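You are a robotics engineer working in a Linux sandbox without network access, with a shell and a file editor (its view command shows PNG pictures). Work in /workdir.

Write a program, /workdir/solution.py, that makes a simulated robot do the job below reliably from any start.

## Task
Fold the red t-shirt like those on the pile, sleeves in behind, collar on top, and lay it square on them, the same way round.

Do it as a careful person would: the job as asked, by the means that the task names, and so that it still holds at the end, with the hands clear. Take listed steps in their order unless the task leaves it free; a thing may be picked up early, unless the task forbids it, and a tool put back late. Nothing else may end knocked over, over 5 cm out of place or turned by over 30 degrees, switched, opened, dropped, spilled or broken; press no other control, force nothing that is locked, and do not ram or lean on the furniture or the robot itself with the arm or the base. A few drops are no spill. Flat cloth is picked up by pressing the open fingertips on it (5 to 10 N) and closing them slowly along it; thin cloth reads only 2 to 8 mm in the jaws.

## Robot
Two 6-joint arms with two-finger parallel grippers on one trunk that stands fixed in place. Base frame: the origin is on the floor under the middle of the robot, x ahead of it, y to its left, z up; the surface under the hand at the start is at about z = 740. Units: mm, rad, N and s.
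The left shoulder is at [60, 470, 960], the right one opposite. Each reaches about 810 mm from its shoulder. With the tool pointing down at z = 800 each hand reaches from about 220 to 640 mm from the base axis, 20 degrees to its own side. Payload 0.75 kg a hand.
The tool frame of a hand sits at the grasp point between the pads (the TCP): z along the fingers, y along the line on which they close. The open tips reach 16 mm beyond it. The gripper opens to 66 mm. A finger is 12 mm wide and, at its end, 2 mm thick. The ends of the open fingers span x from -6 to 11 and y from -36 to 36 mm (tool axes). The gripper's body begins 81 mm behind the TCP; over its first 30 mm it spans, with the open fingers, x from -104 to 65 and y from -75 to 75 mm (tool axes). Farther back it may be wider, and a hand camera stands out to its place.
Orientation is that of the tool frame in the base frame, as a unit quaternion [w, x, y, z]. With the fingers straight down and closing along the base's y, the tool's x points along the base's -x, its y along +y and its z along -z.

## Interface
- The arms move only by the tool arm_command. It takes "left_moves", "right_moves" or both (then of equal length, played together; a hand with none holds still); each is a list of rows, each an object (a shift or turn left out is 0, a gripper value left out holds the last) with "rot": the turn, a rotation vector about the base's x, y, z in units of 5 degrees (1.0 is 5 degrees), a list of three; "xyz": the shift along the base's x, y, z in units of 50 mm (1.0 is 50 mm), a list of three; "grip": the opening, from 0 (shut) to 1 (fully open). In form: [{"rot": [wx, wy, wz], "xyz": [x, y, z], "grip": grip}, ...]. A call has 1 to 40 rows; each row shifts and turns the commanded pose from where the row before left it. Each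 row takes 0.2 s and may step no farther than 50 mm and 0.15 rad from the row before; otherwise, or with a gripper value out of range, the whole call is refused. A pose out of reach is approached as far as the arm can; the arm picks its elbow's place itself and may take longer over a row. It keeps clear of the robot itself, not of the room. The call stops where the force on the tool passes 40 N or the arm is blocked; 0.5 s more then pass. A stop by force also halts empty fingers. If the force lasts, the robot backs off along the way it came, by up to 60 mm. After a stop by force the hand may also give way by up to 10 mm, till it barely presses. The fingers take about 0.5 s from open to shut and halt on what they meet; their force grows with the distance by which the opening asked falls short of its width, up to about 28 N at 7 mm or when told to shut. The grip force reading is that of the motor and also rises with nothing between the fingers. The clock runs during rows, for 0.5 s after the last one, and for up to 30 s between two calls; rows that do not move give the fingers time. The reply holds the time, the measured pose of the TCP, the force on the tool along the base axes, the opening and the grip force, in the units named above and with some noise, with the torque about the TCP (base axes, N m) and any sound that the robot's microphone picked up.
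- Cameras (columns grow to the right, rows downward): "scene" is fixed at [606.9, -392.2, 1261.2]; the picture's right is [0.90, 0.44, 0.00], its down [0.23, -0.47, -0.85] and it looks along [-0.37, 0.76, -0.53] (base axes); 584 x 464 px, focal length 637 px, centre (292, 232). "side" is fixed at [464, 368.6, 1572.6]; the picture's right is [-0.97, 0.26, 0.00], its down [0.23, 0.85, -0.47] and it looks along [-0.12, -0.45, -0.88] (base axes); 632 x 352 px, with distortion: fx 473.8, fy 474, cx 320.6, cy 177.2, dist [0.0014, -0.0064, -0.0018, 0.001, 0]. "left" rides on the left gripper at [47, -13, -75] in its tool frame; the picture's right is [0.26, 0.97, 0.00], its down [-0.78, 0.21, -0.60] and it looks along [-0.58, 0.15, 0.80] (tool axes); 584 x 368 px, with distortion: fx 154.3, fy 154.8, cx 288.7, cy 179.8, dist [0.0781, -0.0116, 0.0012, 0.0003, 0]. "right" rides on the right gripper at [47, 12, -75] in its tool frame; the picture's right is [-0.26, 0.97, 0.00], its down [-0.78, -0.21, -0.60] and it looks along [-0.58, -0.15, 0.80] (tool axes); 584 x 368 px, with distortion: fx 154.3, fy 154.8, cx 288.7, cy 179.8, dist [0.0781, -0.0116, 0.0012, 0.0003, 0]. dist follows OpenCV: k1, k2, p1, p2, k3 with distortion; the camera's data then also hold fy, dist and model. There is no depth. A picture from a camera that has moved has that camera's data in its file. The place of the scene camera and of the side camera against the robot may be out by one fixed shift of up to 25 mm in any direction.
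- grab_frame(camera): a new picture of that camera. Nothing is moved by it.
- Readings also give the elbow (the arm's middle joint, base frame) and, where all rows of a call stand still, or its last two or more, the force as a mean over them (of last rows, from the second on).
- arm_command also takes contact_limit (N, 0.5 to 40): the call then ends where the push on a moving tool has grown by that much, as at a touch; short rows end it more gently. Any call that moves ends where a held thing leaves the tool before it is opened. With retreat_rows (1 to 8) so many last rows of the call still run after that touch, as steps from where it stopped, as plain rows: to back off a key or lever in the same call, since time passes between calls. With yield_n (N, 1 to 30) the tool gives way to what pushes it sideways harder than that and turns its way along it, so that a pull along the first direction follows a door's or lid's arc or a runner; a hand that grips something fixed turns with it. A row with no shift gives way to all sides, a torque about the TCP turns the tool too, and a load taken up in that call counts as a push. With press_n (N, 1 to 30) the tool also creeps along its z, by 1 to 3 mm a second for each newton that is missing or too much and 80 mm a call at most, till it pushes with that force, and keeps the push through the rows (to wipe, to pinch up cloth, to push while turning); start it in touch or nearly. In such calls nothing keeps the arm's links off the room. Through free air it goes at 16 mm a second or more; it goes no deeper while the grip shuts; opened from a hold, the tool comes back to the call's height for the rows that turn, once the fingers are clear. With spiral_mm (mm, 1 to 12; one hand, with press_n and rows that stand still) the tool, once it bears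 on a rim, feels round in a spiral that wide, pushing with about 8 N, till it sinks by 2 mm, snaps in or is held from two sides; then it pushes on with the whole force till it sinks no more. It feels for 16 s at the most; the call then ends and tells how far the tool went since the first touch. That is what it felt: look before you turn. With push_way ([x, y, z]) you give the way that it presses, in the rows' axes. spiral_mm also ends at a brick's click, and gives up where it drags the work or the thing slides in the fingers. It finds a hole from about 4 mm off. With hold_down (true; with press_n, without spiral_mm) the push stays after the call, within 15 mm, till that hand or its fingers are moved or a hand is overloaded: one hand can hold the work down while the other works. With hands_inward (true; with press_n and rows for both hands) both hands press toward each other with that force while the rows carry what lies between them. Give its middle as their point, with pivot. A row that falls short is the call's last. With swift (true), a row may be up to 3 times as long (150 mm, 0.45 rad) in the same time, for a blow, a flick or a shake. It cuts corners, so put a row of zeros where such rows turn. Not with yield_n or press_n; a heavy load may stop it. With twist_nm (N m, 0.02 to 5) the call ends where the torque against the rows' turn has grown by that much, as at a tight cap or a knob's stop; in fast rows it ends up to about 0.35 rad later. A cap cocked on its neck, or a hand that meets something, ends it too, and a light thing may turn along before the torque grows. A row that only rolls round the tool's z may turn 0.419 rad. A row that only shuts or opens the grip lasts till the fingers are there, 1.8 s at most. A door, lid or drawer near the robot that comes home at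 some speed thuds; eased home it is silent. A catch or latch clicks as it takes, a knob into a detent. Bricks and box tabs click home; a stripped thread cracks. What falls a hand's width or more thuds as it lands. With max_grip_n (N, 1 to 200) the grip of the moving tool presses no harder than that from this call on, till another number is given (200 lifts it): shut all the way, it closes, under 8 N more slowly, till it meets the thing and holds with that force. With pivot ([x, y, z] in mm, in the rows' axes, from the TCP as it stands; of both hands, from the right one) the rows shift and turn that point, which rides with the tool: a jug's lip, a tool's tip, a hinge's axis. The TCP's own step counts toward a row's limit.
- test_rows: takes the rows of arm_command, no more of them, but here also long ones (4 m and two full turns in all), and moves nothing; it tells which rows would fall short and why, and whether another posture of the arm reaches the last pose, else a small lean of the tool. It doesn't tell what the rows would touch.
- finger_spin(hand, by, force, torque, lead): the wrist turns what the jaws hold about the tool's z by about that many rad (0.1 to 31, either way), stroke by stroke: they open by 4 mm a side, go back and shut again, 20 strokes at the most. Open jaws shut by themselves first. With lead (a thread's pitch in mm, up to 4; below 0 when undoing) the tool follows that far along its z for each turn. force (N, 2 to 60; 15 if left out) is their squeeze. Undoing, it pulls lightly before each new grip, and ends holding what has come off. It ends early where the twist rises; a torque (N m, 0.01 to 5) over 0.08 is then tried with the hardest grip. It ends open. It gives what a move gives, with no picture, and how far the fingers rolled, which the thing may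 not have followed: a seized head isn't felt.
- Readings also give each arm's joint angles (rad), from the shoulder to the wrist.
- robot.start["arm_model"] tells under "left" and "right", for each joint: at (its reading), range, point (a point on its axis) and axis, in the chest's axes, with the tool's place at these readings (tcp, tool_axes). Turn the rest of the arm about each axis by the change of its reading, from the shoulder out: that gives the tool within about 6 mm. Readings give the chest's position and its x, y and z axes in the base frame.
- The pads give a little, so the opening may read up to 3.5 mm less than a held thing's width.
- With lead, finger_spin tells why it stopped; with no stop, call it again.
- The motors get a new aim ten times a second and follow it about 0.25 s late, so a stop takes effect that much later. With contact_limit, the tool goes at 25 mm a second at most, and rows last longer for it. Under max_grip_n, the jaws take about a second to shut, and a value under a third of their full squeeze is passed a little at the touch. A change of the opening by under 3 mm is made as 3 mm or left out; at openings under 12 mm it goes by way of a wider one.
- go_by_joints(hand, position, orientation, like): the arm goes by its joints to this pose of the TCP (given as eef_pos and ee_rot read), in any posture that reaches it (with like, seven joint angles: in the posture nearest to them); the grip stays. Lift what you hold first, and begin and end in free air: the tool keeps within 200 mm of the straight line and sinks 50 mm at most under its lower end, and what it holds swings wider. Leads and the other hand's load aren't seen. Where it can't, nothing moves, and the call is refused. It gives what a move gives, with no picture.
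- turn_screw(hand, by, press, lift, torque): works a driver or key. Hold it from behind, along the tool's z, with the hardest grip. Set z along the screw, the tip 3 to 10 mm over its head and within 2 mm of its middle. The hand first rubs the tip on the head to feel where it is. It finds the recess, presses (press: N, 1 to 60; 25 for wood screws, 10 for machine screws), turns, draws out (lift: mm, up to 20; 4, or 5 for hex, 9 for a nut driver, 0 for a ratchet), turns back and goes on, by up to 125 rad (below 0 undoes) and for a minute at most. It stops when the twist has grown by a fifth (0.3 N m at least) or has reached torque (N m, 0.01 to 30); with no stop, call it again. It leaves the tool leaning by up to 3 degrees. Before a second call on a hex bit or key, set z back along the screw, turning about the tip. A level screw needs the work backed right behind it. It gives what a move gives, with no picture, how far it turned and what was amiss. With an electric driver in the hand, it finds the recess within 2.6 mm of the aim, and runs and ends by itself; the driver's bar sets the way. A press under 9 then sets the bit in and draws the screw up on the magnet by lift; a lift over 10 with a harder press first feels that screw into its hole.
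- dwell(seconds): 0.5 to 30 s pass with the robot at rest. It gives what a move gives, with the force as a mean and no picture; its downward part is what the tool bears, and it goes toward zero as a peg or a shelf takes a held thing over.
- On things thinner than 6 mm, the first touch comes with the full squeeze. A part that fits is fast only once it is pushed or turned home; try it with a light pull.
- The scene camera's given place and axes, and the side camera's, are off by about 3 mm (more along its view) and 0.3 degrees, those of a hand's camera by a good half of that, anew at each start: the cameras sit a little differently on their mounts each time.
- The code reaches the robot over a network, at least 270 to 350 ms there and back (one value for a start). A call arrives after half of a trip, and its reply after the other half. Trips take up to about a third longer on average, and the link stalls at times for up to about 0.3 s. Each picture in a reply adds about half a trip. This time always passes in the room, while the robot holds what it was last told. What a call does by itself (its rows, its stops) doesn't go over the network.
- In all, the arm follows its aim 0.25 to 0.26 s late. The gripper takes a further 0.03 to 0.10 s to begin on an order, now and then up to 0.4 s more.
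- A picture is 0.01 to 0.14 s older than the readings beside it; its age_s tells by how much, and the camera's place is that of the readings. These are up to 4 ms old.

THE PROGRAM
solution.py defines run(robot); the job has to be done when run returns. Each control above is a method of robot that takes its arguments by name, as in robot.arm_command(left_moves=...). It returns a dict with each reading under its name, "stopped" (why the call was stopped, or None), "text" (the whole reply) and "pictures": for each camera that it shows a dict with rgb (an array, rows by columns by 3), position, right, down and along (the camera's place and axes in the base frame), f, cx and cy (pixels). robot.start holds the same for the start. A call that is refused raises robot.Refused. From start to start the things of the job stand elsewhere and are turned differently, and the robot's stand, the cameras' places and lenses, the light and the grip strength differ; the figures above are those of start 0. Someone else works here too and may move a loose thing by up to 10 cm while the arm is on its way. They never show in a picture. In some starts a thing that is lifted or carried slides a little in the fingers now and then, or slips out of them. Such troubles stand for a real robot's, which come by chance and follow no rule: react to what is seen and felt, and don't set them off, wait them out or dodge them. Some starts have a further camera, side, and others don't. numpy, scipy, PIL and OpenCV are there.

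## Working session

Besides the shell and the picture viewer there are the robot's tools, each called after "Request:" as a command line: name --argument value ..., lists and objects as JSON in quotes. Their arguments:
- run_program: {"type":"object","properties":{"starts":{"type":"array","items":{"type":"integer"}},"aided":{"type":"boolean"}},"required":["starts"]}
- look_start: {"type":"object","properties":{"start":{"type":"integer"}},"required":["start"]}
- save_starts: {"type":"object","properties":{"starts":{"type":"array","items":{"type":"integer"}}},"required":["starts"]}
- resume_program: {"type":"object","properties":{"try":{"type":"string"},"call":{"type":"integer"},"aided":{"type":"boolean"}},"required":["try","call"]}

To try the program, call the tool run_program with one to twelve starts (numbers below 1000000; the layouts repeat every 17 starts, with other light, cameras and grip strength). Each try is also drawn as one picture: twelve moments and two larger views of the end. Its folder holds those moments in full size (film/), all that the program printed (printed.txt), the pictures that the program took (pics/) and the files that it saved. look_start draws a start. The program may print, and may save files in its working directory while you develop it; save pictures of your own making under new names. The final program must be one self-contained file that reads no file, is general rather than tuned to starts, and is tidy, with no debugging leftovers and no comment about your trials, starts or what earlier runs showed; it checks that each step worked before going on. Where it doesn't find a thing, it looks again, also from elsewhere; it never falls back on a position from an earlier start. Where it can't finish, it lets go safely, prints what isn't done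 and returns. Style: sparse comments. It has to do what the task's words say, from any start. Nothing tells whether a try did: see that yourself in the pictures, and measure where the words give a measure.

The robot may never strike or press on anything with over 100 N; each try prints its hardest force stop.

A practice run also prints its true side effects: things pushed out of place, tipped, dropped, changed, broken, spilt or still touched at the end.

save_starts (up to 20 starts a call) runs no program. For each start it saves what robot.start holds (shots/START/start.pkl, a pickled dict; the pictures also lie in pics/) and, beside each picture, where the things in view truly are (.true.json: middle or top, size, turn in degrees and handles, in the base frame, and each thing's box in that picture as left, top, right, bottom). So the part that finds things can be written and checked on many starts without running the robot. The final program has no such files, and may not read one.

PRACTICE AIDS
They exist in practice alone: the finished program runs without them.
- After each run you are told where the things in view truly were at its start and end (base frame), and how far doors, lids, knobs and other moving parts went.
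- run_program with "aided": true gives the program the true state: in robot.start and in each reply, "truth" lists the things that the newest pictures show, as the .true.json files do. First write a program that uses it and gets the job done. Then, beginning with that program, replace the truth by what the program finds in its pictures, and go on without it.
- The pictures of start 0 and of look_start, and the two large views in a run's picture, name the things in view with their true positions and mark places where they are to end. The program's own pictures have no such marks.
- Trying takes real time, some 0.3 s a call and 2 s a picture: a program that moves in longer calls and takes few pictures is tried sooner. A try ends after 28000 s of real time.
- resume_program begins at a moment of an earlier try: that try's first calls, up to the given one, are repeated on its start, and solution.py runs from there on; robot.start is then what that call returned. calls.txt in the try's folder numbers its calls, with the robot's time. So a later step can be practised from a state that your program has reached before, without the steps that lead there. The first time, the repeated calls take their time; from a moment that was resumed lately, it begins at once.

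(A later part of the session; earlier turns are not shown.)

```bash
cd /workdir && cat p_job.py
```

```text
PRESS = TABLE + 10
TOUCH = TABLE + 18
CUT = 244.
DOWN = dict(push_way=[0, 0, -1])
LOOKS = ({'left': pose((430, 420), 1130, -90, (0, -25)), 'right': pose((400, -250), 1130, 90, (0, 25))},
         {'left': pose((330, 300), 1130, -20, (-12, -12)), 'right': pose((330, -170), 1130, 20, (-8, 10))},
         {'left': pose((480, 330), 1080, -60, (5, -10)), 'right': pose((430, -200), 1080, 60, (10, 15))})
# Where the shirt has to lie for each fold so that both hands reach it, and by how much it may be off.
STATIONS = (((445, 75, 89), (35, 25, 9)), ((420, 75, 89), (75, 55, 20)), ((465, 60, 0), (45, 40, 18)))


class Job:
    def __init__(self, robot):
        self.robot = robot
        self.arms = Arms(robot)
        self.eyes = Eyes()
        self.scene = None
        self.shirt = None
        self.folds = 0

    def view(self, camera):
        picture = self.robot.grab_frame(camera=camera)['pictures'][camera]
        return View(camera, picture, self.arms.wrist(camera) if camera in HANDS else None)

    def shoot(self, poses):
        self.arms.travel(poses, opening=0., rest=4)
        views = [self.view(camera) for camera in [*poses, 'scene']]
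        self.scene = views[-1]
        if self.shirt is not None:
            self.eyes.register(views)
        return views

    def disturbed(self):
        """True if bare table shows where there was cloth at the last look."""
        cloth = cv2.erode(self.scene.cloth, disc(9))
        gone = (cloth & self.view('scene').bare).sum()
        LOG('  gone', gone, cloth.sum())
        return gone > max(.04 * cloth.sum(), 300)

    def pile_looks(self):
        x, y = (450, 550) if self.eyes.pile is None else self.eyes.pile[:2]
        return [{'left': pose((x + dx, y + dy), z, yaw)} for dx, dy, z, yaw in
                ((-30, 15, 1165, -90), (0, -20, 1120, 0), (10, -110, 1080, 40))]

    def survey(self):
        """Finds the table, the flat shirt and the pile."""
        views = self.shoot({**LOOKS[0], **self.pile_looks()[0]})
        for poses in LOOKS:
            views += self.shoot(poses)[:2]
            if self.eyes.calibrate(views):
                shirt, (seen, match, _) = self.eyes.find_shirt(views, np.r_[[0.] * 4, [100.] * 6], 0, 180, np.inf, True)
                if seen > .8 and match > .9:
                    self.shirt = shirt
                    trace_shirt(self, 'survey', seen, match, _)
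                    return self.locate_pile(views)
        raise Unfinished('no shirt is seen lying flat')

    def locate_pile(self, views=()):
        views = list(views)
        for k in range(0 if views else 1, 4):
            if k:
                views += self.shoot(self.pile_looks()[k - 1])
            pile, (seen, match, _) = self.eyes.find_pile(views, shirt_outline(self.shirt, self.folds))
            trace_pile(self, pile, seen, match)
            if match > .85:
                self.eyes.pile = pile
                if seen > .93 or k == 3:
                    return
        raise Unfinished('the pile is not seen')

    def locate_shirt(self, expected=None, folded=0):
        """Finds the shirt as it should be after the last step or, failing that, as it was before."""
        guesses = [(self.shirt, self.folds)]
        if expected is not None:
            guesses.insert(0, (expected, self.folds + folded))
        views = []
        for poses in LOOKS:
            views += self.shoot(poses)
            found = []
            for guess, self.folds in guesses:
                self.shirt, (seen, match, spill) = self.eyes.find_shirt(views, guess, self.folds, *(
                    (30, 160) if poses is LOOKS[0] else (60, 400)))
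                trace_shirt(self, 'look', seen, match, spill)
                if seen > .9 and match > .93 and spill < 25:
                    return
                found.append((match * min(seen / .7, 1) - spill / 600, self.shirt, self.folds))
        score, self.shirt, self.folds = max(found, key=lambda f: f[0])
        if score < .75:
            raise Unfinished('the shirt has rumpled')

    def press_points(self, goal):
        """A spot on the cloth for each hand that stays in its reach all the way to the goal."""
        inset, span, reach = (70, 120, 680) if self.folds == 2 else (40, 180, 590)
        grid = np.mgrid[-220:221:10, -160:161:10].reshape(2, -1).T.astype(float)
        depth = -outside(to_base(grid, self.shirt), shirt_outline(self.shirt, self.folds))
        grid = grid[depth > min(inset, depth.max() - 8)]
        halfway = (self.shirt[:3] + goal) / 2
        points = {}
        for hand in HANDS:
            far = np.max([np.linalg.norm(to_base(grid, p) - SHOULDER[hand][:2], axis=1)
                          for p in (self.shirt, halfway, goal)], 0)
            wish = SIDE[hand] * span * way(0 if self.folds == 2 else 80 - halfway[2])
            points[hand] = grid[np.argmin(np.linalg.norm(grid - wish, axis=1) + 3 * np.maximum(far - reach, 0))]
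        return points

    def slide(self, station):
        """Presses the fingertips on the cloth and carries it over the table."""
        start = self.shirt[:3]
        goal = np.r_[station[:2], start[2] + np.clip(1.05 * wrap(station[2] - start[2]), -105, 105)]
        points = self.press_points(goal)
        strip = self.folds == 2
        yaws = {'left': 0, 'right': 0} if strip else {'left': -90, 'right': 50}

        def hands(t, z):
            p = start + t * (goal - start) + np.sin(np.pi * t) * np.array([0 if strip else 12, 8, 0])
            return {h: pose(to_base(points[h], p), z, yaws[h] + (t - .5) * (goal - start)[2]) for h in HANDS}

        self.arms.travel(hands(0, TABLE + 90), 33. if strip else 53.)
        if self.disturbed():
            return self.locate_shirt()
        if self.arms.move([hands(0, PRESS)], 200):
            press = dict(press_n=7, wait=3, **DOWN) if strip else {}
            self.arms.move([hands(t, PRESS) for t in np.linspace(0, 1, 9)[1:]], 130, **press)
        self.arms.move([self.arms.shifted(HANDS, 90 * UP)], 200)
        self.locate_shirt(np.r_[goal, self.shirt[3:]])

    def pinch(self, spots, opening, least):
        """Pinches the cloth up at these poses, again where a hand got less than `least`. False if it has been moved."""
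        arms = self.arms
        arms.travel({h: q + np.r_[75 * UP, 0, 0, 0] for h, q in spots.items()}, opening)
        if self.disturbed():
            return False
        hands = list(spots)
        for attempt in range(4):
            arms.move([{h: spots[h] for h in hands}], 200, opening)
            for closing in (np.r_[opening, np.linspace(opening, 0, T['prows']), 0, 0, 0], np.zeros(5)):
                rows = {h: [(arms.aim[h] - np.r_[.2 * (k + 1) * UP, 0, 0, 0], w) for k, w in enumerate(closing)]
                        for h in hands}
                if arms.play(rows, press_n=6 + attempt, **DOWN):
                    break
            hands = [h for h in hands if arms.width(h) < (least if attempt < 2 else 1.5)]
            if not hands:
                return True
            opening = min(opening + 10, OPEN)
            arms.move([arms.shifted(hands, 8 * UP)], 100, 12.)
            arms.move([arms.shifted(hands, 45 * UP)], 100, 26.)
            arms.move([arms.shifted(hands, 0 * UP)], 100, opening)
        raise Unfinished('the fingers get no hold of the cloth')

    def fold_side(self):
        """Lifts the shirt along the fold line till side and sleeve hang, and lays it down over them."""
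        side, (hem, top), back, over = ((1, T['w1'], 150, 20), (-1, T['w2'], 135, 0))[self.folds]
        ends = to_base([(448 - MIDDLE, side * top), (22 - MIDDLE, side * hem)], self.shirt)
        along = heading(ends[0] - ends[1])
        out = side * way(along + 90)

        def hands(s, z, taut=4):
            return {h: pose(p + s * out + SIDE[h] * taut * way(along), z, along - 90 - 90 * SIDE[h])
                    for h, p in zip(HANDS, ends)}

        if not self.pinch(hands(0, PRESS, 0), 46., 1.5):
            return self.locate_shirt()
        lift = [hands(-back * share, TOUCH + z) for share, z in ((.08, 59), (.4, 137), (1, 180))]
        lay = [hands(-back * .6, TOUCH + 94), hands(over * .3 - back * .25, TOUCH + 38), hands(over, TOUCH + 18)]
        if self.arms.carry(lift, 200, retreat=1):
            self.arms.carry(lay, 160)
        self.arms.let_go(HANDS)
        expected = self.shirt.copy()
        expected[:2] += (over + 10) * out
        expected[4 + 3 * self.folds:7 + 3 * self.folds] = np.linspace(hem, top, 3)
        self.locate_shirt(expected, 1)

    def fold_across(self):
        """Lifts the strip by its middle and lays it down, the hem half first."""
        s = self.shirt
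        left, right = (np.interp(CUT, np.linspace(s[3], 440, 3), w) for w in (s[4:7], s[7:10]))
        middle = to_base((CUT - MIDDLE, (left - right) / 2), s)
        half = max((left + right) / 2 - T['xin'], 38)
        # The hands lean apart so that their bodies clear each other.
        splay = np.interp(half, [35, 45, 55, 65, 84], [29, 24, 19, 14, 10])

        def hands(p, z, turn, lean, taut=T['xtaut']):
            return {h: pose(p + SIDE[h] * (half + taut) * way(turn + 90), z, turn + 90 * SIDE[h],
                            lean * way(turn) - SIDE[h] * splay * way(turn + 90)) for h in HANDS}

        if not self.pinch(hands(middle, PRESS, s[2], 0, 0), T['xop'], 3.7):
            return self.locate_shirt()
        stops = [hands(middle + (20, 0), TABLE + 120, s[2], 10), hands(middle + (65, 0), TABLE + 210, 0, 25)]
        stops += [hands(np.array([x, 40]), TABLE + z, 0, lean) for x, z, lean in
                  ((585, 262, 42), (505, 238, 38), (420, 205, 32), (345, 140, 25), (295, 52, 12))]
        self.arms.carry(stops, T['xspeed'], retreat=.4)
        self.arms.let_go(HANDS)
        self.locate_shirt(np.r_[285, 40, 0, CUT, s[4:]], 1)

    def scoop(self):
        """Runs a fingertip in under the folded shirt's left edge and shuts on all layers. False if it has been moved."""
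        s = self.shirt
        u = (s[3] + 486) / 2 + T['ahead']
        edge = to_base((u - MIDDLE, np.interp(u, np.linspace(s[3], 460, 3), s[4:7])), s)
        turn = s[2] + np.degrees((s[6] - s[9] - s[4] + s[7]) / 2 / (470 - s[3]))
        across = way(turn + 90)
        lean, second, last, rise = T['scoop']

        def hand(depth, opening, z=TABLE + 3):
            q = pose(edge - depth * across, z, turn, -lean * across)
            return by_fingertip(q, opening)

        for first in (-12, -24, -36):
            self.arms.travel({'left': hand(first, OPEN, TABLE + 80)}, OPEN)
            if first == -12 and self.disturbed():
                return False
            self.arms.move([{'left': hand(first, OPEN)}], 200)
            rows = [(hand(d, OPEN), OPEN) for d in np.r_[[first] * 3, np.arange(first, second + 1, 4.)]]
            if self.arms.play({'left': rows}, press_n=2, **DOWN):
                self.arms.play({'left': [(hand(second + (last - second) * t, OPEN * (1 - t), TABLE + 3 + rise * t),
                                          OPEN * (1 - t)) for t in np.r_[np.linspace(0, 1, 8)[1:], 1]]})
                if self.arms.width('left') > 5:
                    return True
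            self.arms.move([self.arms.shifted(['left'], 6 * UP)], 100, 55.)
            self.arms.move([{'left': hand(first - 15, OPEN, TABLE + 20)}], 100, OPEN)
        raise Unfinished('the fingers get no hold of the folded shirt')

    def over_pile(self, v, z, lean):
        """The fingertips at `v` to the left of the pile's middle, leaned so that the wrist stays off the wall."""
        pile, table = self.eyes.pile, self.eyes.table
        tip = to_base((T['ahead'] + T['endu'], v), pile)
        room = table[3] - to_own(tip, np.r_[0, 0, table[4]])[1]
        least = np.degrees(np.arcsin(np.clip(max((118 - room) / 216, (95 - room) / 100), -.9, .6)))
        return {'left': by_fingertip(pose(tip, PILE_TOP + z, pile[2], max(lean, least) * way(pile[2] + 90)))}

    def lay_on_pile(self):
        """Draws the folded shirt to the pile, lifts its corners clear of the edge and lays it down."""
        arms, end, lean, high, low = self.arms, T['end'], -T['carry'], T['high'], T['endz']
        stops = [arms.shifted(['left'], (0, 15, 25))]
        if to_own(arms.aim['left'][:2], self.eyes.pile)[1] < -320:
            stops.append(self.over_pile(-270, 10, min(lean, -25)))
        stops += [self.over_pile(v, z, lean) for v, z in ((-200, high * .47), (-160, high * .83), (-100, high))]
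        if not arms.carry(stops, 150):
            return arms.let_go(['left'], OPEN)
        trace_snap(self, ('scene',))
        arms.carry([self.over_pile(end + v, low + (high - low) * share, lean) for v, share in
                    ((-120, .92), (-65, .68), (-29, .36), (-8, .11), (0, 0))], 245)
        # The opening fingers tip the upright edge outward as they rise.
        arms.play({'left': [(self.over_pile(end + v, max(18 + z, low + z / 2), lean)['left'], opening) for v, z, opening in
                            ((4, 1, 16), (10, 2, 28), (15, 5, 36), (19, 12, 36), (24, 22, 36), (30, 34, 36),
                             (33, 50, 36), (26, 75, 36))]})

    def pat(self):
        pile = self.eyes.pile
        for v in T['pats']:
            above, on = ({'left': pose(to_base((0, v), pile), PILE_TOP + z, pile[2] - 90, 5 * way(pile[2] + 90))}
                         for z in (95, 20))
            self.arms.travel(above, OPEN)
            self.arms.move([on], 150)
        self.arms.move([above])

    def push(self, point, shift, ground):
        """Drags the folded shirt by the open fingertips; `ground` is the height of what it lies on."""
        yaw = wrap(2 * (heading(shift) - 60)) / 2 - 30
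        lean = np.array([0, 6.])
        self.arms.travel({'left': pose(point, ground + 95, yaw, lean)}, OPEN)
        self.arms.move([{'left': pose(point, ground + 24, yaw, lean)}], 150)
        shift = shift * (1 + 9 / np.linalg.norm(shift))
        self.arms.move([{'left': pose(point + shift, ground + 24, yaw, lean)}], 50, wait=3, rest=2, press_n=4, **DOWN)
        self.arms.move([self.arms.shifted(['left'], np.r_[-8 * way(heading(shift)), 80])])

    def offset_on_pile(self):
        """How far the shirt lies off the pile's middle, in the pile's axes. None if it is not on it."""
        views = []
        for poses in self.pile_looks():
            views += self.shoot(poses)
            over = self.eyes.overhang(views)
            trace_end(self, views, over)
            if over is not None:
                break
        else:
            raise Unfinished('the pile is not seen')
        if over.max() > 150 or self.eyes.stray(views) > 200:
            return None
        over = np.maximum(over, 0)
        return over[:2] - over[2:]

    def stack(self):
        for _ in range(4):
            self.locate_pile()
            middle = shirt_outline(self.shirt, 3).mean(0)
            gap = -to_own(middle, self.eyes.pile)[1]
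            if gap < 360:
                self.push(middle, (gap - 400) * way(self.eyes.pile[2] + 90), TABLE)
            elif self.scoop():
                self.lay_on_pile()
                self.pat()
                offset = self.offset_on_pile()
                if offset is not None:
                    return self.square_up(offset)
            self.locate_shirt()
        raise Unfinished('the shirt is folded but not on the pile')

    def square_up(self, offset):
        pile = self.eyes.pile
        if T['nudge']:
            self.push(to_base(-np.array(T['nudge']) / 2, pile), to_base(T['nudge'], pile) - pile[:2], PILE_TOP)
            offset = self.offset_on_pile()
        for _ in range(3):
            if offset is None or np.abs(offset).max() < 15:
                break
            self.push(to_base(np.clip(offset / 2, -60, 60), pile), to_base(-offset, pile) - pile[:2], PILE_TOP)
            offset = self.offset_on_pile()
        if offset is None or np.abs(offset).max() > 25:
            raise Unfinished('the shirt does not lie square on the pile')

    def work(self):
        self.survey()
        for _ in range(14):
            if self.folds == 3:
                return self.stack()
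            station, slack = np.array(STATIONS[self.folds], float)
            off = self.shirt[:3] - station
            if (np.abs(np.r_[off[:2], wrap(off[2])]) > slack).any():
                self.slide(station)
            elif self.folds < 2:
                self.fold_side()
            else:
                self.fold_across()
        raise Unfinished('the shirt is not folded')


def run(robot):
    trace_start(robot)
    job = Job(robot)
    try:
        job.work()
    except Unfinished as why:
        job.arms.withdraw()
        print('Not done:', why)
        LOG('NOT DONE', why)
```

```bash
cd /workdir && cat p_arms.py && cat dry.py && cat tr.py
```

```text
SHOULDER = {'left': np.array([60., 470., 960.]), 'right': np.array([60., -470., 960.])}
SIDE = {'left': 1, 'right': -1}
OPEN = 66.


class Unfinished(Exception):
    pass


def pose(p, z, yaw, lean=(0., 0.)):
    """Fingers down and closing across `yaw`; `lean` is the way that they point, in degrees."""
    return np.r_[p[0], p[1], z, yaw, lean]


def rotation(q):
    return (Rot.from_rotvec([q[5], -q[4], 0], degrees=True) * Rot.from_euler('z', q[3], degrees=True)
            * Rot.from_quat([0, 1, 0, 0]))


def by_fingertip(q, opening=0.):
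    """The pose that has the tip of the finger on the tool's +y side where q has the TCP."""
    return q - np.r_[rotation(q).apply([0, opening / 2 + 1, 16]), 0, 0, 0]


def stretch(hand, q):
    return np.linalg.norm(q[:3] - rotation(q).apply([0, 0, 200]) - SHOULDER[hand])


def in_reach(hand, q):
    """The pose, leaned outward as far as the arm needs it."""
    q = q.copy()
    while stretch(hand, q) > 592 and np.hypot(*q[4:]) < 50:
        q[4:] += way(heading(q[:3] - SHOULDER[hand]))
    return q


class Arms:
    def __init__(self, robot):
        self.robot = robot
        self.reply = robot.start
        self.aim = {h: self.read(h) for h in HANDS}

    def read(self, hand, near_yaw=0.):
        turn = Rot.from_quat(np.roll(self.reply[hand + '_ee_rot'], -1))
        z = turn.apply(UP)
        lean = np.degrees(np.arctan2(np.hypot(*z[:2]), -z[2])) * way(heading(z))
        rest = turn.inv() * rotation(np.r_[0, 0, 0, near_yaw, lean])
        return np.r_[self.reply[hand + '_eef_pos'], near_yaw + rest.as_rotvec(degrees=True)[2], lean]

    def wrist(self, hand):
        """The TCP, and the axes of the link before the last joint: the readings' error is steady in these."""
        model = self.robot.start['arm_model'][hand]
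        roll = self.reply[hand + '_joint angles'][-1] * np.sign(np.dot(model['axis'][-1], model['tool_axes'][2]))
        return self.read(hand)[:3], (rotation(self.read(hand)) * Rot.from_euler('z', -roll)).as_matrix().T

    def width(self, hand):
        return self.reply[hand + '_gripper_width']

    def play(self, paths, **options):
        """paths: hand -> list of (pose, opening or None). False if the robot stopped on the way."""
        for first in range(0, max(map(len, paths.values())), 40):
            moves = {}
            for hand, path in paths.items():
                rows = moves[hand + '_moves'] = []
                for q, opening in path[first:first + 40]:
                    turn = rotation(q) * rotation(self.aim[hand]).inv()
                    rows.append({'xyz': ((q - self.aim[hand])[:3] / 50).tolist(),
                                 'rot': (turn.as_rotvec(degrees=True) / 5).tolist()})
                    if opening is not None:
                        rows[-1]['grip'] = float(opening / OPEN)
                    self.aim[hand] = q
            try:
                self.reply = self.robot.arm_command(**moves, **options)
            except self.robot.Refused as why:
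                self.reply = {**self.robot.dwell(seconds=.5), 'stopped': str(why)}
            trace_move(self, paths)
            if self.reply.get('stopped'):
                for hand in paths:
                    self.aim[hand] = self.read(hand, self.aim[hand][3])
                return False
        return True

    def move(self, stops, speed=240., opening=None, wait=0, rest=0, late=0., **options):
        """stops: list of {hand: pose}; the hands pass them together, easing in and out."""
        lines = {h: np.array([self.aim[h]] + [in_reach(h, s[h]) for s in stops]) for h in stops[0]}
        legs = np.max([np.maximum(np.linalg.norm(d[:, :3], axis=1) / speed, np.linalg.norm(d[:, 3:], axis=1) / 40)
                       for d in (np.diff(line, axis=0) for line in lines.values())], 0)
        clock = np.r_[0, np.cumsum(legs + 1e-4)]
        if speed > 248: options['swift'] = True
        count = int(np.ceil(clock[-1] / .2)) + 2
        pace = np.minimum(np.minimum(np.arange(count), np.arange(count)[::-1]) + .5, 2)
        times = np.r_[np.zeros(wait), np.cumsum(pace) / pace.sum(), np.ones(rest)] * clock[-1]
        return self.play({h: [(np.array([np.interp(t, clock, c) for c in line.T]),
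                               opening if t >= late * clock[-1] else None) for t in times]
                          for h, line in lines.items()}, **options)

    def carry(self, stops, speed, retreat=0.):
        """Moves held cloth. If it slips out within the first `retreat` of the way, the hands go back. True if held."""
        hands = list(stops[0])
        line = [self.shifted(hands, 0 * UP)] + stops
        passed = 0
        for _ in range(3):
            through = self.move(line[passed + 1:], speed)
            held = all(self.width(h) > 1.2 for h in hands)
            if through:
                break
            points = np.array([stop['left'][:3] for stop in line[passed:]])
            gaps = np.linalg.norm(points - self.aim['left'][:3], axis=1)
            passed += np.argmin(gaps[:-1] + gaps[1:] - np.linalg.norm(np.diff(points, axis=0), axis=1))
            if not held and passed < retreat * len(stops):
                self.move(line[passed::-1], 150)
                break
        return held

    def shifted(self, hands, shift):
        return {h: self.aim[h] + np.r_[shift, 0, 0, 0] for h in hands}

    def travel(self, goal, opening=None, rest=0):
        """Through free air, clear of the pile."""
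        high = lambda q, z: np.r_[q[:2], max(q[2], z), q[3:]]
        stops = [{h: high(self.aim[h], TABLE + 115) for h in goal}, {h: high(goal[h], TABLE + 115) for h in goal}, goal]
        for _ in range(2):
            if self.move(stops, opening=opening, rest=rest, late=.6):
                return
        raise Unfinished('the arm is blocked on its way')

    def let_go(self, hands, opening=26.):
        self.play({h: [(self.aim[h] + np.r_[0, 0, dz, 0, 0, 0], opening) for dz in (.5, 1, 1)] for h in hands})
        self.move([self.shifted(hands, 70 * UP)])

    def withdraw(self):
        """Sets down what is still held and takes the hands clear."""
        holding = [h for h in HANDS if 1.2 < self.width(h) < 14]
        if holding:
            self.move([{h: np.r_[self.aim[h][:2], TABLE + 30, self.aim[h][3:]] for h in holding}], 100, contact_limit=15)
            self.let_go(holding, 40.)
        self.move([{h: np.r_[q[:2], max(q[2], TABLE + 200), q[3:]] for h, q in self.aim.items()}])


"kinematic dry run with ideal perception"
import sys,kin,pickle,importlib.util,numpy as np,io,contextlib
sp=importlib.util.spec_from_file_location('s','solution.py');m=importlib.util.module_from_spec(sp);sp.loader.exec_module(m)
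from t_per import truepile
n=int(sys.argv[1]);st=pickle.load(open(f'shots/{n}/start.pkl','rb'));st['stopped']=None
for h in m.HANDS: st[h+'_gripper_width']=8.
F=kin.Fake(st);pl=truepile(n)[0] if n!=13 else np.array([470,555,15.])
m.LOG=lambda *a:print(*a) if a and 't=' in str(a[0]) else None
m.View=lambda *a:None
F.grab_frame=lambda camera:{'pictures':{camera:None}}
S0=np.array(eval(sys.argv[2]) if len(sys.argv)>2 else [492,129,10.])
E=m.Eyes;E.calibrate=lambda s,v:setattr(s,"table",np.array([185,873,-199,738,0.])) or True;E.register=lambda s,v:None
E.find_shirt=lambda s,v,g,f,*a:(np.r_[S0,g[3:]] if len(a)==3 else g.copy(),(1,1,0))
E.find_pile=lambda s,v,sh:(np.r_[pl,230,205],(1,1,0))
E.overhang=lambda s,v:np.zeros(4);E.stray=lambda s,v:0;m.Job.disturbed=lambda s:False
m.run(F)
import sys,re,glob,numpy as np
np.set_printoptions(suppress=True,precision=0,linewidth=200)
run=int(sys.argv[1])
for d in sorted(glob.glob(f'runs/{run:03d}_start*'),key=lambda d:int(d.split('start')[1])):
    L=open(d+'/log.txt').read().split('\n');print('==',d.split('start')[1],L[0][:150]);tag=None;pile=None;p0=None
    for l in L:
        if l.startswith('SHIRT'): tag=l[6:13]+l[12:90].split(']')[0]+']' if ' 3 [' in l or ' 2 [' in l and '-v' in sys.argv else None
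        if 'trace_end' in l: tag='end'
        if 'NOT DONE' in l or 'stopped' in l: print('   ',l[:150])
        if "TRUTH {'name': 'folded" in l:
            t=eval(l[8:])
            if t['centre'][2]>765: pile=np.r_[t['centre'][:2],t['yaw']+90];p0=pile if p0 is None else p0
        if tag and "TRUTH {'name': 'red" in l:
            t=eval(l[8:]);c=np.array(t['corners']);e=np.linalg.norm(np.roll(c,-1,0)[:,:2]-c[:,:2],axis=1)
            s=f"   {tag} sides {e} top {t['top_z']}"
            if tag=='end' and pile is not None:
                a=np.radians(pile[2]);R=np.array([[np.cos(a),np.sin(a)],[-np.sin(a),np.cos(a)]])
                s+=f" pile moved {pile-p0} corners {((c[:,:2]-pile[:2])@R.T).round().astype(int).tolist()} z {c[:,2]} neck {(np.array(t['neck'][:2])-pile[:2])@R.T}"
            else: s+=f" corners {c[:,:2].astype(int).tolist()}"
            print(s);tag=None
```

```bash
cd /workdir && cat p_head.py p_seg.py p_view.py p_shape.py
```

```text
import cv2
import numpy as np
from scipy.spatial.transform import Rotation as Rot, Slerp

TABLE = 740.
HANDS = ('left', 'right')
UP = np.array([0., 0., 1.])


def way(deg):
    return np.array([np.cos(np.radians(deg)), np.sin(np.radians(deg))])


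def heading(d):
    return np.degrees(np.arctan2(d[1], d[0]))


def wrap(deg):
    return (deg + 180) % 360 - 180


def at(p, z):
    return np.array([p[0], p[1], z], float)


def to_base(points, pose):
    """pose is x, y, heading; points are (along, to the left)."""
    return np.asarray(points, float) @ np.array([way(pose[2]), way(pose[2] + 90)]) + pose[:2]


def to_own(points, pose):
    return (np.asarray(points, float) - pose[:2]) @ np.array([way(pose[2]), way(pose[2] + 90)]).T


def disc(n):
    return cv2.getStructuringElement(cv2.MORPH_ELLIPSE, (n, n))


def filled(mask, least):
    out = np.zeros_like(mask)
    for c in cv2.findContours(mask, cv2.RETR_EXTERNAL, cv2.CHAIN_APPROX_NONE)[0]:
        if cv2.contourArea(c) >= least:
            cv2.drawContours(out, [c], 0, 1, -1)
    return out


def segment(rgb):
    """Masks of red cloth, of the print on it and of the bare table."""
    f = cv2.GaussianBlur(rgb.astype('f4'), (0, 0), .7) + 6
    hue = np.dstack([np.log(f[..., 0] / f[..., 1]), np.log(f[..., 1] / f[..., 2])])
    a, b = hue[..., 0], hue[..., 1]
    lit = f.max(2) > 40
    seed = cv2.morphologyEx((lit & (a - b > .33) & (a > .33)).astype('u1'), cv2.MORPH_OPEN, disc(5))
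    none = np.zeros_like(seed)
    if seed.sum() < 200:
        return none, none, none
    red = np.median(hue[seed > 0], 0)
    ring = (cv2.dilate(seed, disc(31)) > cv2.dilate(filled(seed, 0), disc(7))) & lit & (b > red[1] + .14)
    if ring.sum() < 100:
        return none, none, none
    wood = np.median(hue[ring], 0)
    share = (hue - wood) @ (red - wood) / ((red - wood) @ (red - wood))
    cloth = cv2.morphologyEx((lit & (share > .5)).astype('u1'), cv2.MORPH_OPEN, disc(3))
    whole = filled(cloth, 150)
    woody = lit & (a + b > wood.sum() - .2) & (b > wood[1] - .13)
    pale = (f[..., 1] > 1.5 * np.median(f[..., 1][seed > 0])) & (share < .5)
    enclosed = cv2.morphologyEx(whole, cv2.MORPH_CLOSE, disc(25)) > 0
    cream = cv2.morphologyEx((enclosed & pale & ~woody).astype('u1'), cv2.MORPH_OPEN, disc(3))
    whole = filled(whole | cream, 150)
    ink = whole & pale
    bare = cv2.morphologyEx((woody & (whole == 0)).astype('u1'), cv2.MORPH_OPEN, disc(3))
    count, label = cv2.connectedComponents(cv2.morphologyEx(bare | whole, cv2.MORPH_CLOSE, disc(5)))
    bare &= np.isin(label, label[cv2.erode(seed, disc(5)) > 0]).astype('u1')
    return whole, ink, bare


def border(mask, keep, step=4):
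    """Points of the mask's outline where `keep` holds, away from the picture's rim."""
    out = [np.zeros((0, 2))]
    for c in cv2.findContours(mask, cv2.RETR_EXTERNAL, cv2.CHAIN_APPROX_NONE)[0]:
        c = c[:, 0]
        if len(c) > 40:
            t = (np.roll(c, -3, 0) - np.roll(c, 3, 0)).astype(float)
            normal = np.c_[-t[:, 1], t[:, 0]] / (np.hypot(*t.T)[:, None] + 1e-9)
            ok = keep[c[:, 1], c[:, 0]] & (c > 2).all(1) & (c < np.array(mask.shape[::-1]) - 3).all(1)
            out.append((c + .5 * normal)[ok][::step])
    return np.vstack(out)


def outside(points, polygon):
    """Signed distance from an anticlockwise polygon, positive outside."""
    e = np.roll(polygon, -1, 0) - polygon
    x, y = points[:, :1] - polygon[:, 0], points[:, 1:] - polygon[:, 1]
    t = np.clip((x * e[:, 0] + y * e[:, 1]) / ((e * e).sum(1) + 1e-9), 0, 1)
    dist = np.sqrt(((x - t * e[:, 0]) ** 2 + (y - t * e[:, 1]) ** 2).min(1))
    crossed = ((y < 0) != (y < e[:, 1])) & ((x * e[:, 1] - y * e[:, 0]) * e[:, 1] < 0)
    return np.where(crossed.sum(1) % 2, -dist, dist)


class View:
    """One picture as rays. `slip` corrects its pose: a turn (degrees) about the mount's pivot and axes, and a shift."""

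    def __init__(self, camera, picture, mount=None):
        self.camera = camera
        self.origin = np.array(picture['position'], float)
        u, _, v = np.linalg.svd([picture['right'], picture['down'], picture['along']])
        self.axes = u @ v
        self.pivot, self.mount_axes = mount or (self.origin, self.axes)
        f = picture['f']
        self.lens = np.array([[f, 0, picture['cx']], [0, picture.get('fy', f), picture['cy']], [0, 0, 1.]])
        self.dist = np.array(picture.get('dist', [0] * 5), float)
        self.slip = np.zeros(6)
        self.cloth, self.ink, self.bare = segment(np.asarray(picture['rgb']))
        step = 4 if camera in HANDS else 7
        self.edge = self.rays(border(self.cloth, cv2.dilate(self.bare, disc(7)) > 0, step))
        top = cv2.morphologyEx(self.bare | self.cloth, cv2.MORPH_CLOSE, disc(5))
        rim = self.rays(border(top, cv2.dilate(self.cloth, disc(9)) == 0, step))
        if len(rim) > 10:
            flat = lambda d: (d @ self.axes.T)[:, :2] / (d @ self.axes[2])[:, None] * f
            every = flat(self.rays(border(top, np.ones_like(top, bool), 1))).astype('f4')
            rim = rim[outside(flat(rim), cv2.convexHull(every)[:, 0].astype(float)) > -5]
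        self.rim = rim[rim[:, 2] < -.25]

    def rays(self, pixels):
        if not len(pixels):
            return np.zeros((0, 3))
        n = cv2.undistortPointsIter(pixels.reshape(-1, 1, 2).astype(float), self.lens, self.dist,
                                    None, None, (cv2.TERM_CRITERIA_COUNT, 25, 0))[:, 0]
        d = np.c_[n, np.ones(len(n))] @ self.axes
        return d / np.linalg.norm(d, axis=1)[:, None]

    def corrected(self, slip):
        turn = Rot.from_rotvec(np.radians(slip[:3]) @ self.mount_axes).as_matrix()
        return turn, self.pivot + turn @ (self.origin - self.pivot) + slip[3:]

    def land(self, rays, z, slip=None):
        turn, o = self.corrected(self.slip if slip is None else slip)
        d = rays @ turn.T
        return o[:2] + d[:, :2] * ((z - o[2]) / np.minimum(d[:, 2], -.02))[:, None]

    def scale(self, rays):
        """Pixels to the millimetre where these rays land."""
        return min(self.lens[0, 0], 250) * np.abs(rays[:, 2]) ** 1.5 / (self.origin[2] - TABLE)

    def miss(self, rays, polygon, heights, slip=None):
        """By how many pixels the rays pass outside the polygon, drawn up between these heights."""
        return np.min([outside(self.land(rays, z, slip), polygon) for z in heights], 0) * self.scale(rays)

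    def sample(self, image, points, z):
        """The image at these places; 0 where they are out of sight."""
        turn, o = self.corrected(self.slip)
        d = (np.dstack([points, np.full(points.shape[:2], z)]) - o) @ turn @ self.axes.T
        x, y = (d[..., i] / np.maximum(d[..., 2], 1e-3) for i in (0, 1))
        r = np.minimum(x * x + y * y, 6)
        k1, k2, p1, p2, k3 = self.dist
        s = 1 + r * (k1 + r * (k2 + r * k3))
        u = (x * s + 2 * p1 * x * y + p2 * (r + 2 * x * x)) * self.lens[0, 0] + self.lens[0, 2]
        v = (y * s + 2 * p2 * x * y + p1 * (r + 2 * y * y)) * self.lens[1, 1] + self.lens[1, 2]
        return cv2.remap(image.astype('f4'), np.where(r < 5.5, u, -9).astype('f4'), v.astype('f4'), cv2.INTER_LINEAR)


def solve(values, priors, terms, widths):
    """Robust Gauss-Newton. values: name -> array; priors: name -> (mean, spread); terms: (function, names)."""
    index, size = {}, 0
    for name in priors:
        index[name] = np.arange(size, size + len(values[name]))
        size += len(values[name])
    for width in widths:
        lhs, rhs = np.zeros((size, size)), np.zeros(size)
        for name, (mean, spread) in priors.items():
            weight = 1 / np.asarray(spread, float) ** 2
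            lhs[index[name], index[name]] += weight
            rhs[index[name]] += weight * (mean - values[name])
        for function, names in terms:
            args = [values[n] for n in names]
            r = function(*args)
            free = [(i, j) for i, n in enumerate(names) if n in priors for j in range(len(args[i]))]
            if not len(r) or not free:
                continue
            slope = np.array([function(*args[:i], args[i] + .05 * np.eye(len(args[i]))[j], *args[i + 1:]) - r
                              for i, j in free]) / .05
            where = np.array([index[names[i]][j] for i, j in free])
            weighted = slope / (1 + (r / width) ** 2) ** 2 / max(width, 2) ** 2
            lhs[np.ix_(where, where)] += weighted @ slope.T
            rhs[where] -= weighted @ r
        step = np.linalg.solve(lhs, rhs)
        for name in priors:
            values[name] = values[name] + step[index[name]]
    return values


# Half of the flat shirt's outline: along from the hem, and across from the centre line.
HALF = np.array([(0, 179), (290, 179), (275, 218), (376, 280), (449, 153), (480, 70), (492, 58), (480, 32),
                 (476, 0)], float)
MIDDLE = 240.
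FOLDED = (230., 205.)
PILE_TOP = TABLE + 42
FLAT = (TABLE + 3,)


def shirt_outline(shape, folds):
    """shape: pose of the middle, where the near end lies, and three half widths of each folded side."""
    sides = []
    for widths, folded in ((shape[4:7], folds > 0), (shape[7:10], folds > 1)):
        side = HALF
        if folded:
            shoulder = np.interp(widths[2], HALF[5:2:-1, 1], HALF[5:2:-1, 0])
            side = np.vstack([np.c_[np.linspace(shape[3], shoulder, 3), widths], HALF[5:]])
        sides.append(side - (MIDDLE, 0))
    return to_base(np.vstack([sides[1] * (1, -1), sides[0][-2::-1]]), shape)


def pile_outline(shape):
    """shape: pose, length, width."""
    a, b = shape[3] / 2, shape[4] / 2
    half = np.array([(-a, b - 12), (0, b), (a - 25, b), (a, b - 15)])
    return to_base(np.vstack([half * (1, -1), half[::-1]]), shape)


def table_outline(t):
    """t: near, far, right and left edge, and the turn."""
    return to_base([(t[0], t[2]), (t[1], t[2]), (t[1], t[3]), (t[0], t[3])], np.array([0, 0, t[4]]))


class Chart:
    """The views merged from above: cloth counts 1, bare table -1, what is unseen 0."""
    CELL = 5.

    def __init__(self, views, table, z):
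        self.corner = table_outline(table).min(0) - 40
        x, y = (np.arange(a, b + 40, self.CELL) for a, b in zip(self.corner, table_outline(table).max(0)))
        self.points = np.dstack(np.meshgrid(x, y, indexing='ij'))
        cloth = sum(v.sample(v.cloth, self.points, z) for v in views)
        bare = sum(v.sample(v.bare, self.points, z) for v in views)
        self.value = ((cloth - bare) / np.maximum(cloth + bare, 1)).astype('f4')
        self.ink = sum(v.sample(v.ink, self.points, z) for v in views) / np.maximum(cloth, 1)

    def fill(self, polygon, size, corner):
        mask = np.zeros(size, 'u1')
        cv2.fillPoly(mask, [np.round((polygon - corner)[:, ::-1] / self.CELL * 8).astype('i4')], 1, shift=3)
        return mask

    def mask(self, polygon):
        return self.fill(polygon, self.value.shape, self.corner)

    def clear(self, polygon):
        self.value[cv2.dilate(self.mask(polygon), disc(7)) > 0] *= 0

    def search(self, outline, shape, turns, radius):
        """The shape, shifted and turned to where it matches best."""
        best, found = -np.inf, shape
        far = np.linalg.norm(self.points - shape[:2], axis=2) > radius
        for turn in turns:
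            polygon = outline(np.r_[0, 0, shape[2] + turn, shape[3:]])
            n = int(np.abs(polygon).max() / self.CELL) + 7
            inside = self.fill(polygon, (2 * n + 1, 2 * n + 1), -n * self.CELL)
            score = cv2.filter2D(self.value, -1, 2. * inside - cv2.dilate(inside, disc(11)),
                                 borderType=cv2.BORDER_CONSTANT)
            score[far] = -np.inf
            k = np.unravel_index(score.argmax(), score.shape)
            if score[k] > best:
                best, found = score[k], np.r_[self.points[k], shape[2] + turn, shape[3:]]
        return found

    def check(self, polygon):
        """The share of the polygon that was seen, the share of that which is cloth, and cloth around it (cm2)."""
        mask = self.mask(polygon)
        inside = self.value[mask > 0]
        seen = np.abs(inside) > .3
        around = cv2.dilate(mask, disc(31)) > cv2.dilate(mask, disc(7))
        return (seen.mean(), (inside > .3).sum() / max(seen.sum(), 1),
                (self.value[around] > .6).sum() * self.CELL ** 2 / 100)
```

```bash
cd /workdir && cat p_eyes.py
```

```text
class Eyes:
    """Corrects each picture's pose by the table's edges, and fits outlines to the cloth."""

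    def __init__(self):
        self.mounts = {}
        self.table = None
        self.pile = None

    def adjust(self, views, things, widths, first=False):
        """things: name -> (shape, spread, outline, heights). Returns the fitted shapes."""
        values, priors, terms = {'table': self.table}, {}, []
        if first:
            priors['table'] = self.table, [200, 200, 200, 200, 5]
        for name, (shape, spread, _, _) in things.items():
            values[name], priors[name] = shape, (shape, spread)
        for i, view in enumerate(views):
            on_hand = view.camera in HANDS
            mount = values[view.camera] = self.mounts.setdefault(view.camera, np.zeros(6))
            if first:
                priors[view.camera] = 0, np.repeat([3.5, 2.5] if on_hand else [.25, 12], 3)
            values[i], priors[i] = view.slip - mount, (0, np.repeat([.7, 2] if on_hand else [.03, .3], 3))
            top = table_outline(self.table)
            rim = view.rim[view.miss(view.rim, top, [TABLE - 20]) > view.miss(view.rim, top, [TABLE])]
            terms.append((lambda m, s, t, v=view, r=rim: v.miss(r, table_outline(t), [TABLE], m + s),
                          [view.camera, i, 'table']))
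            for name, (shape, _, outline, heights) in things.items():
                rays = view.edge[np.abs(view.miss(view.edge, outline(shape), heights)) < 45 * view.scale(view.edge)]
                terms.append((lambda m, s, x, v=view, r=rays, o=outline, h=heights: v.miss(r, o(x), h, m + s),
                              [view.camera, i, name]))
        solve(values, priors, terms, widths)
        self.table = values['table']
        for i, view in enumerate(views):
            self.mounts[view.camera] = values[view.camera]
            view.slip = values[view.camera] + values[i]
        return [values[name] for name in things]

    def calibrate(self, views):
        rim = np.vstack([v.land(v.rim, TABLE) for v in views])
        if len(rim) < 60:
            return False
        self.table = np.r_[np.percentile(rim, [6, 94], axis=0).T.ravel(), 0]
        self.adjust(views, {}, [40, 30, 20, 15, 10], first=True)
        self.adjust(views, {}, [10, 6, 4, 3, 2], first=True)
        return True

    def register(self, views):
        for view in views:
            view.slip = self.mounts.get(view.camera, np.zeros(6))
        self.adjust(views, {}, [8, 4, 2])

    def find_shirt(self, views, guess, folds, turn=30, radius=160, first=False):
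        """The fitted shape, and Chart.check of it."""
        heights = FLAT if folds == 0 else (TABLE + 4, TABLE + (9 if folds < 3 else 26))
        outline = lambda shape: shirt_outline(shape, folds)
        chart = Chart(views, self.table, np.mean(heights))
        if self.pile is not None:
            chart.clear(pile_outline(self.pile))
        shape = chart.search(outline, guess, np.arange(-turn, turn + 1, 5), radius)
        spread = [50, 50, 10, 25 if folds == 3 else 3 if folds else .01] + [20] * 6
        shape, = self.adjust(views, {'shirt': (shape, spread, outline, heights)}, [16, 12, 8, 6, 4, 3, 3], first)
        return shape, chart.check(outline(shape))

    def find_pile(self, views, shirt):
        """The pile's shape, headed to its collar, and Chart.check of it. `shirt` is a polygon to leave out."""
        chart = Chart(views, self.table, PILE_TOP - 15)
        chart.clear(shirt)
        shape = np.r_[0, 0, 0, FOLDED]
        shape = chart.search(pile_outline, shape, np.arange(-90, 90, 6), np.inf)
        # The print runs lengthwise and lies away from the collar.
        chart.ink = Chart(views, self.table, PILE_TOP).ink * chart.mask(pile_outline(shape))
        if chart.ink.sum() < 10:
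            return shape, (0, 0, 0)
        offset = to_own(np.average(chart.points.reshape(-1, 2), 0, chart.ink.ravel()), shape)
        shape[2] = wrap(shape[2] + 90 * np.round(heading(-offset) / 90))
        shape, = self.adjust(views, {'pile': (shape, [50, 50, 10, 8, 8], pile_outline, (TABLE + 10, PILE_TOP - 10))},
                             [8, 5, 4, 3, 2, 2])
        return shape, chart.check(pile_outline(shape))

    def overhang(self, views):
        """By how much cloth passes the pile's far, left, near and right side. None if a side is out of sight."""
        points = np.vstack([to_own(v.land(v.edge, PILE_TOP + 10), self.pile) for v in views if v.camera in HANDS])
        half = self.pile[3:5] / 2
        over = []
        for axis, sign in ((0, 1), (1, 1), (0, -1), (1, -1)):
            out = sign * points[:, axis] - half[axis]
            out = out[(out > -40) & (out < 260) & (np.abs(points[:, 1 - axis]) < half[1 - axis] - 30)]
            if len(out) < 4:
                return None
            over.append(np.median(out))
        return np.array(over)

    def stray(self, views):
        """The area of cloth on the table that is well away from the pile (cm2)."""
        chart = Chart(views, self.table, TABLE + 20)
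        chart.clear(pile_outline(self.pile + np.r_[0, 0, 0, 160, 160]))
        return (chart.value > .6).sum() * chart.CELL ** 2 / 100
```

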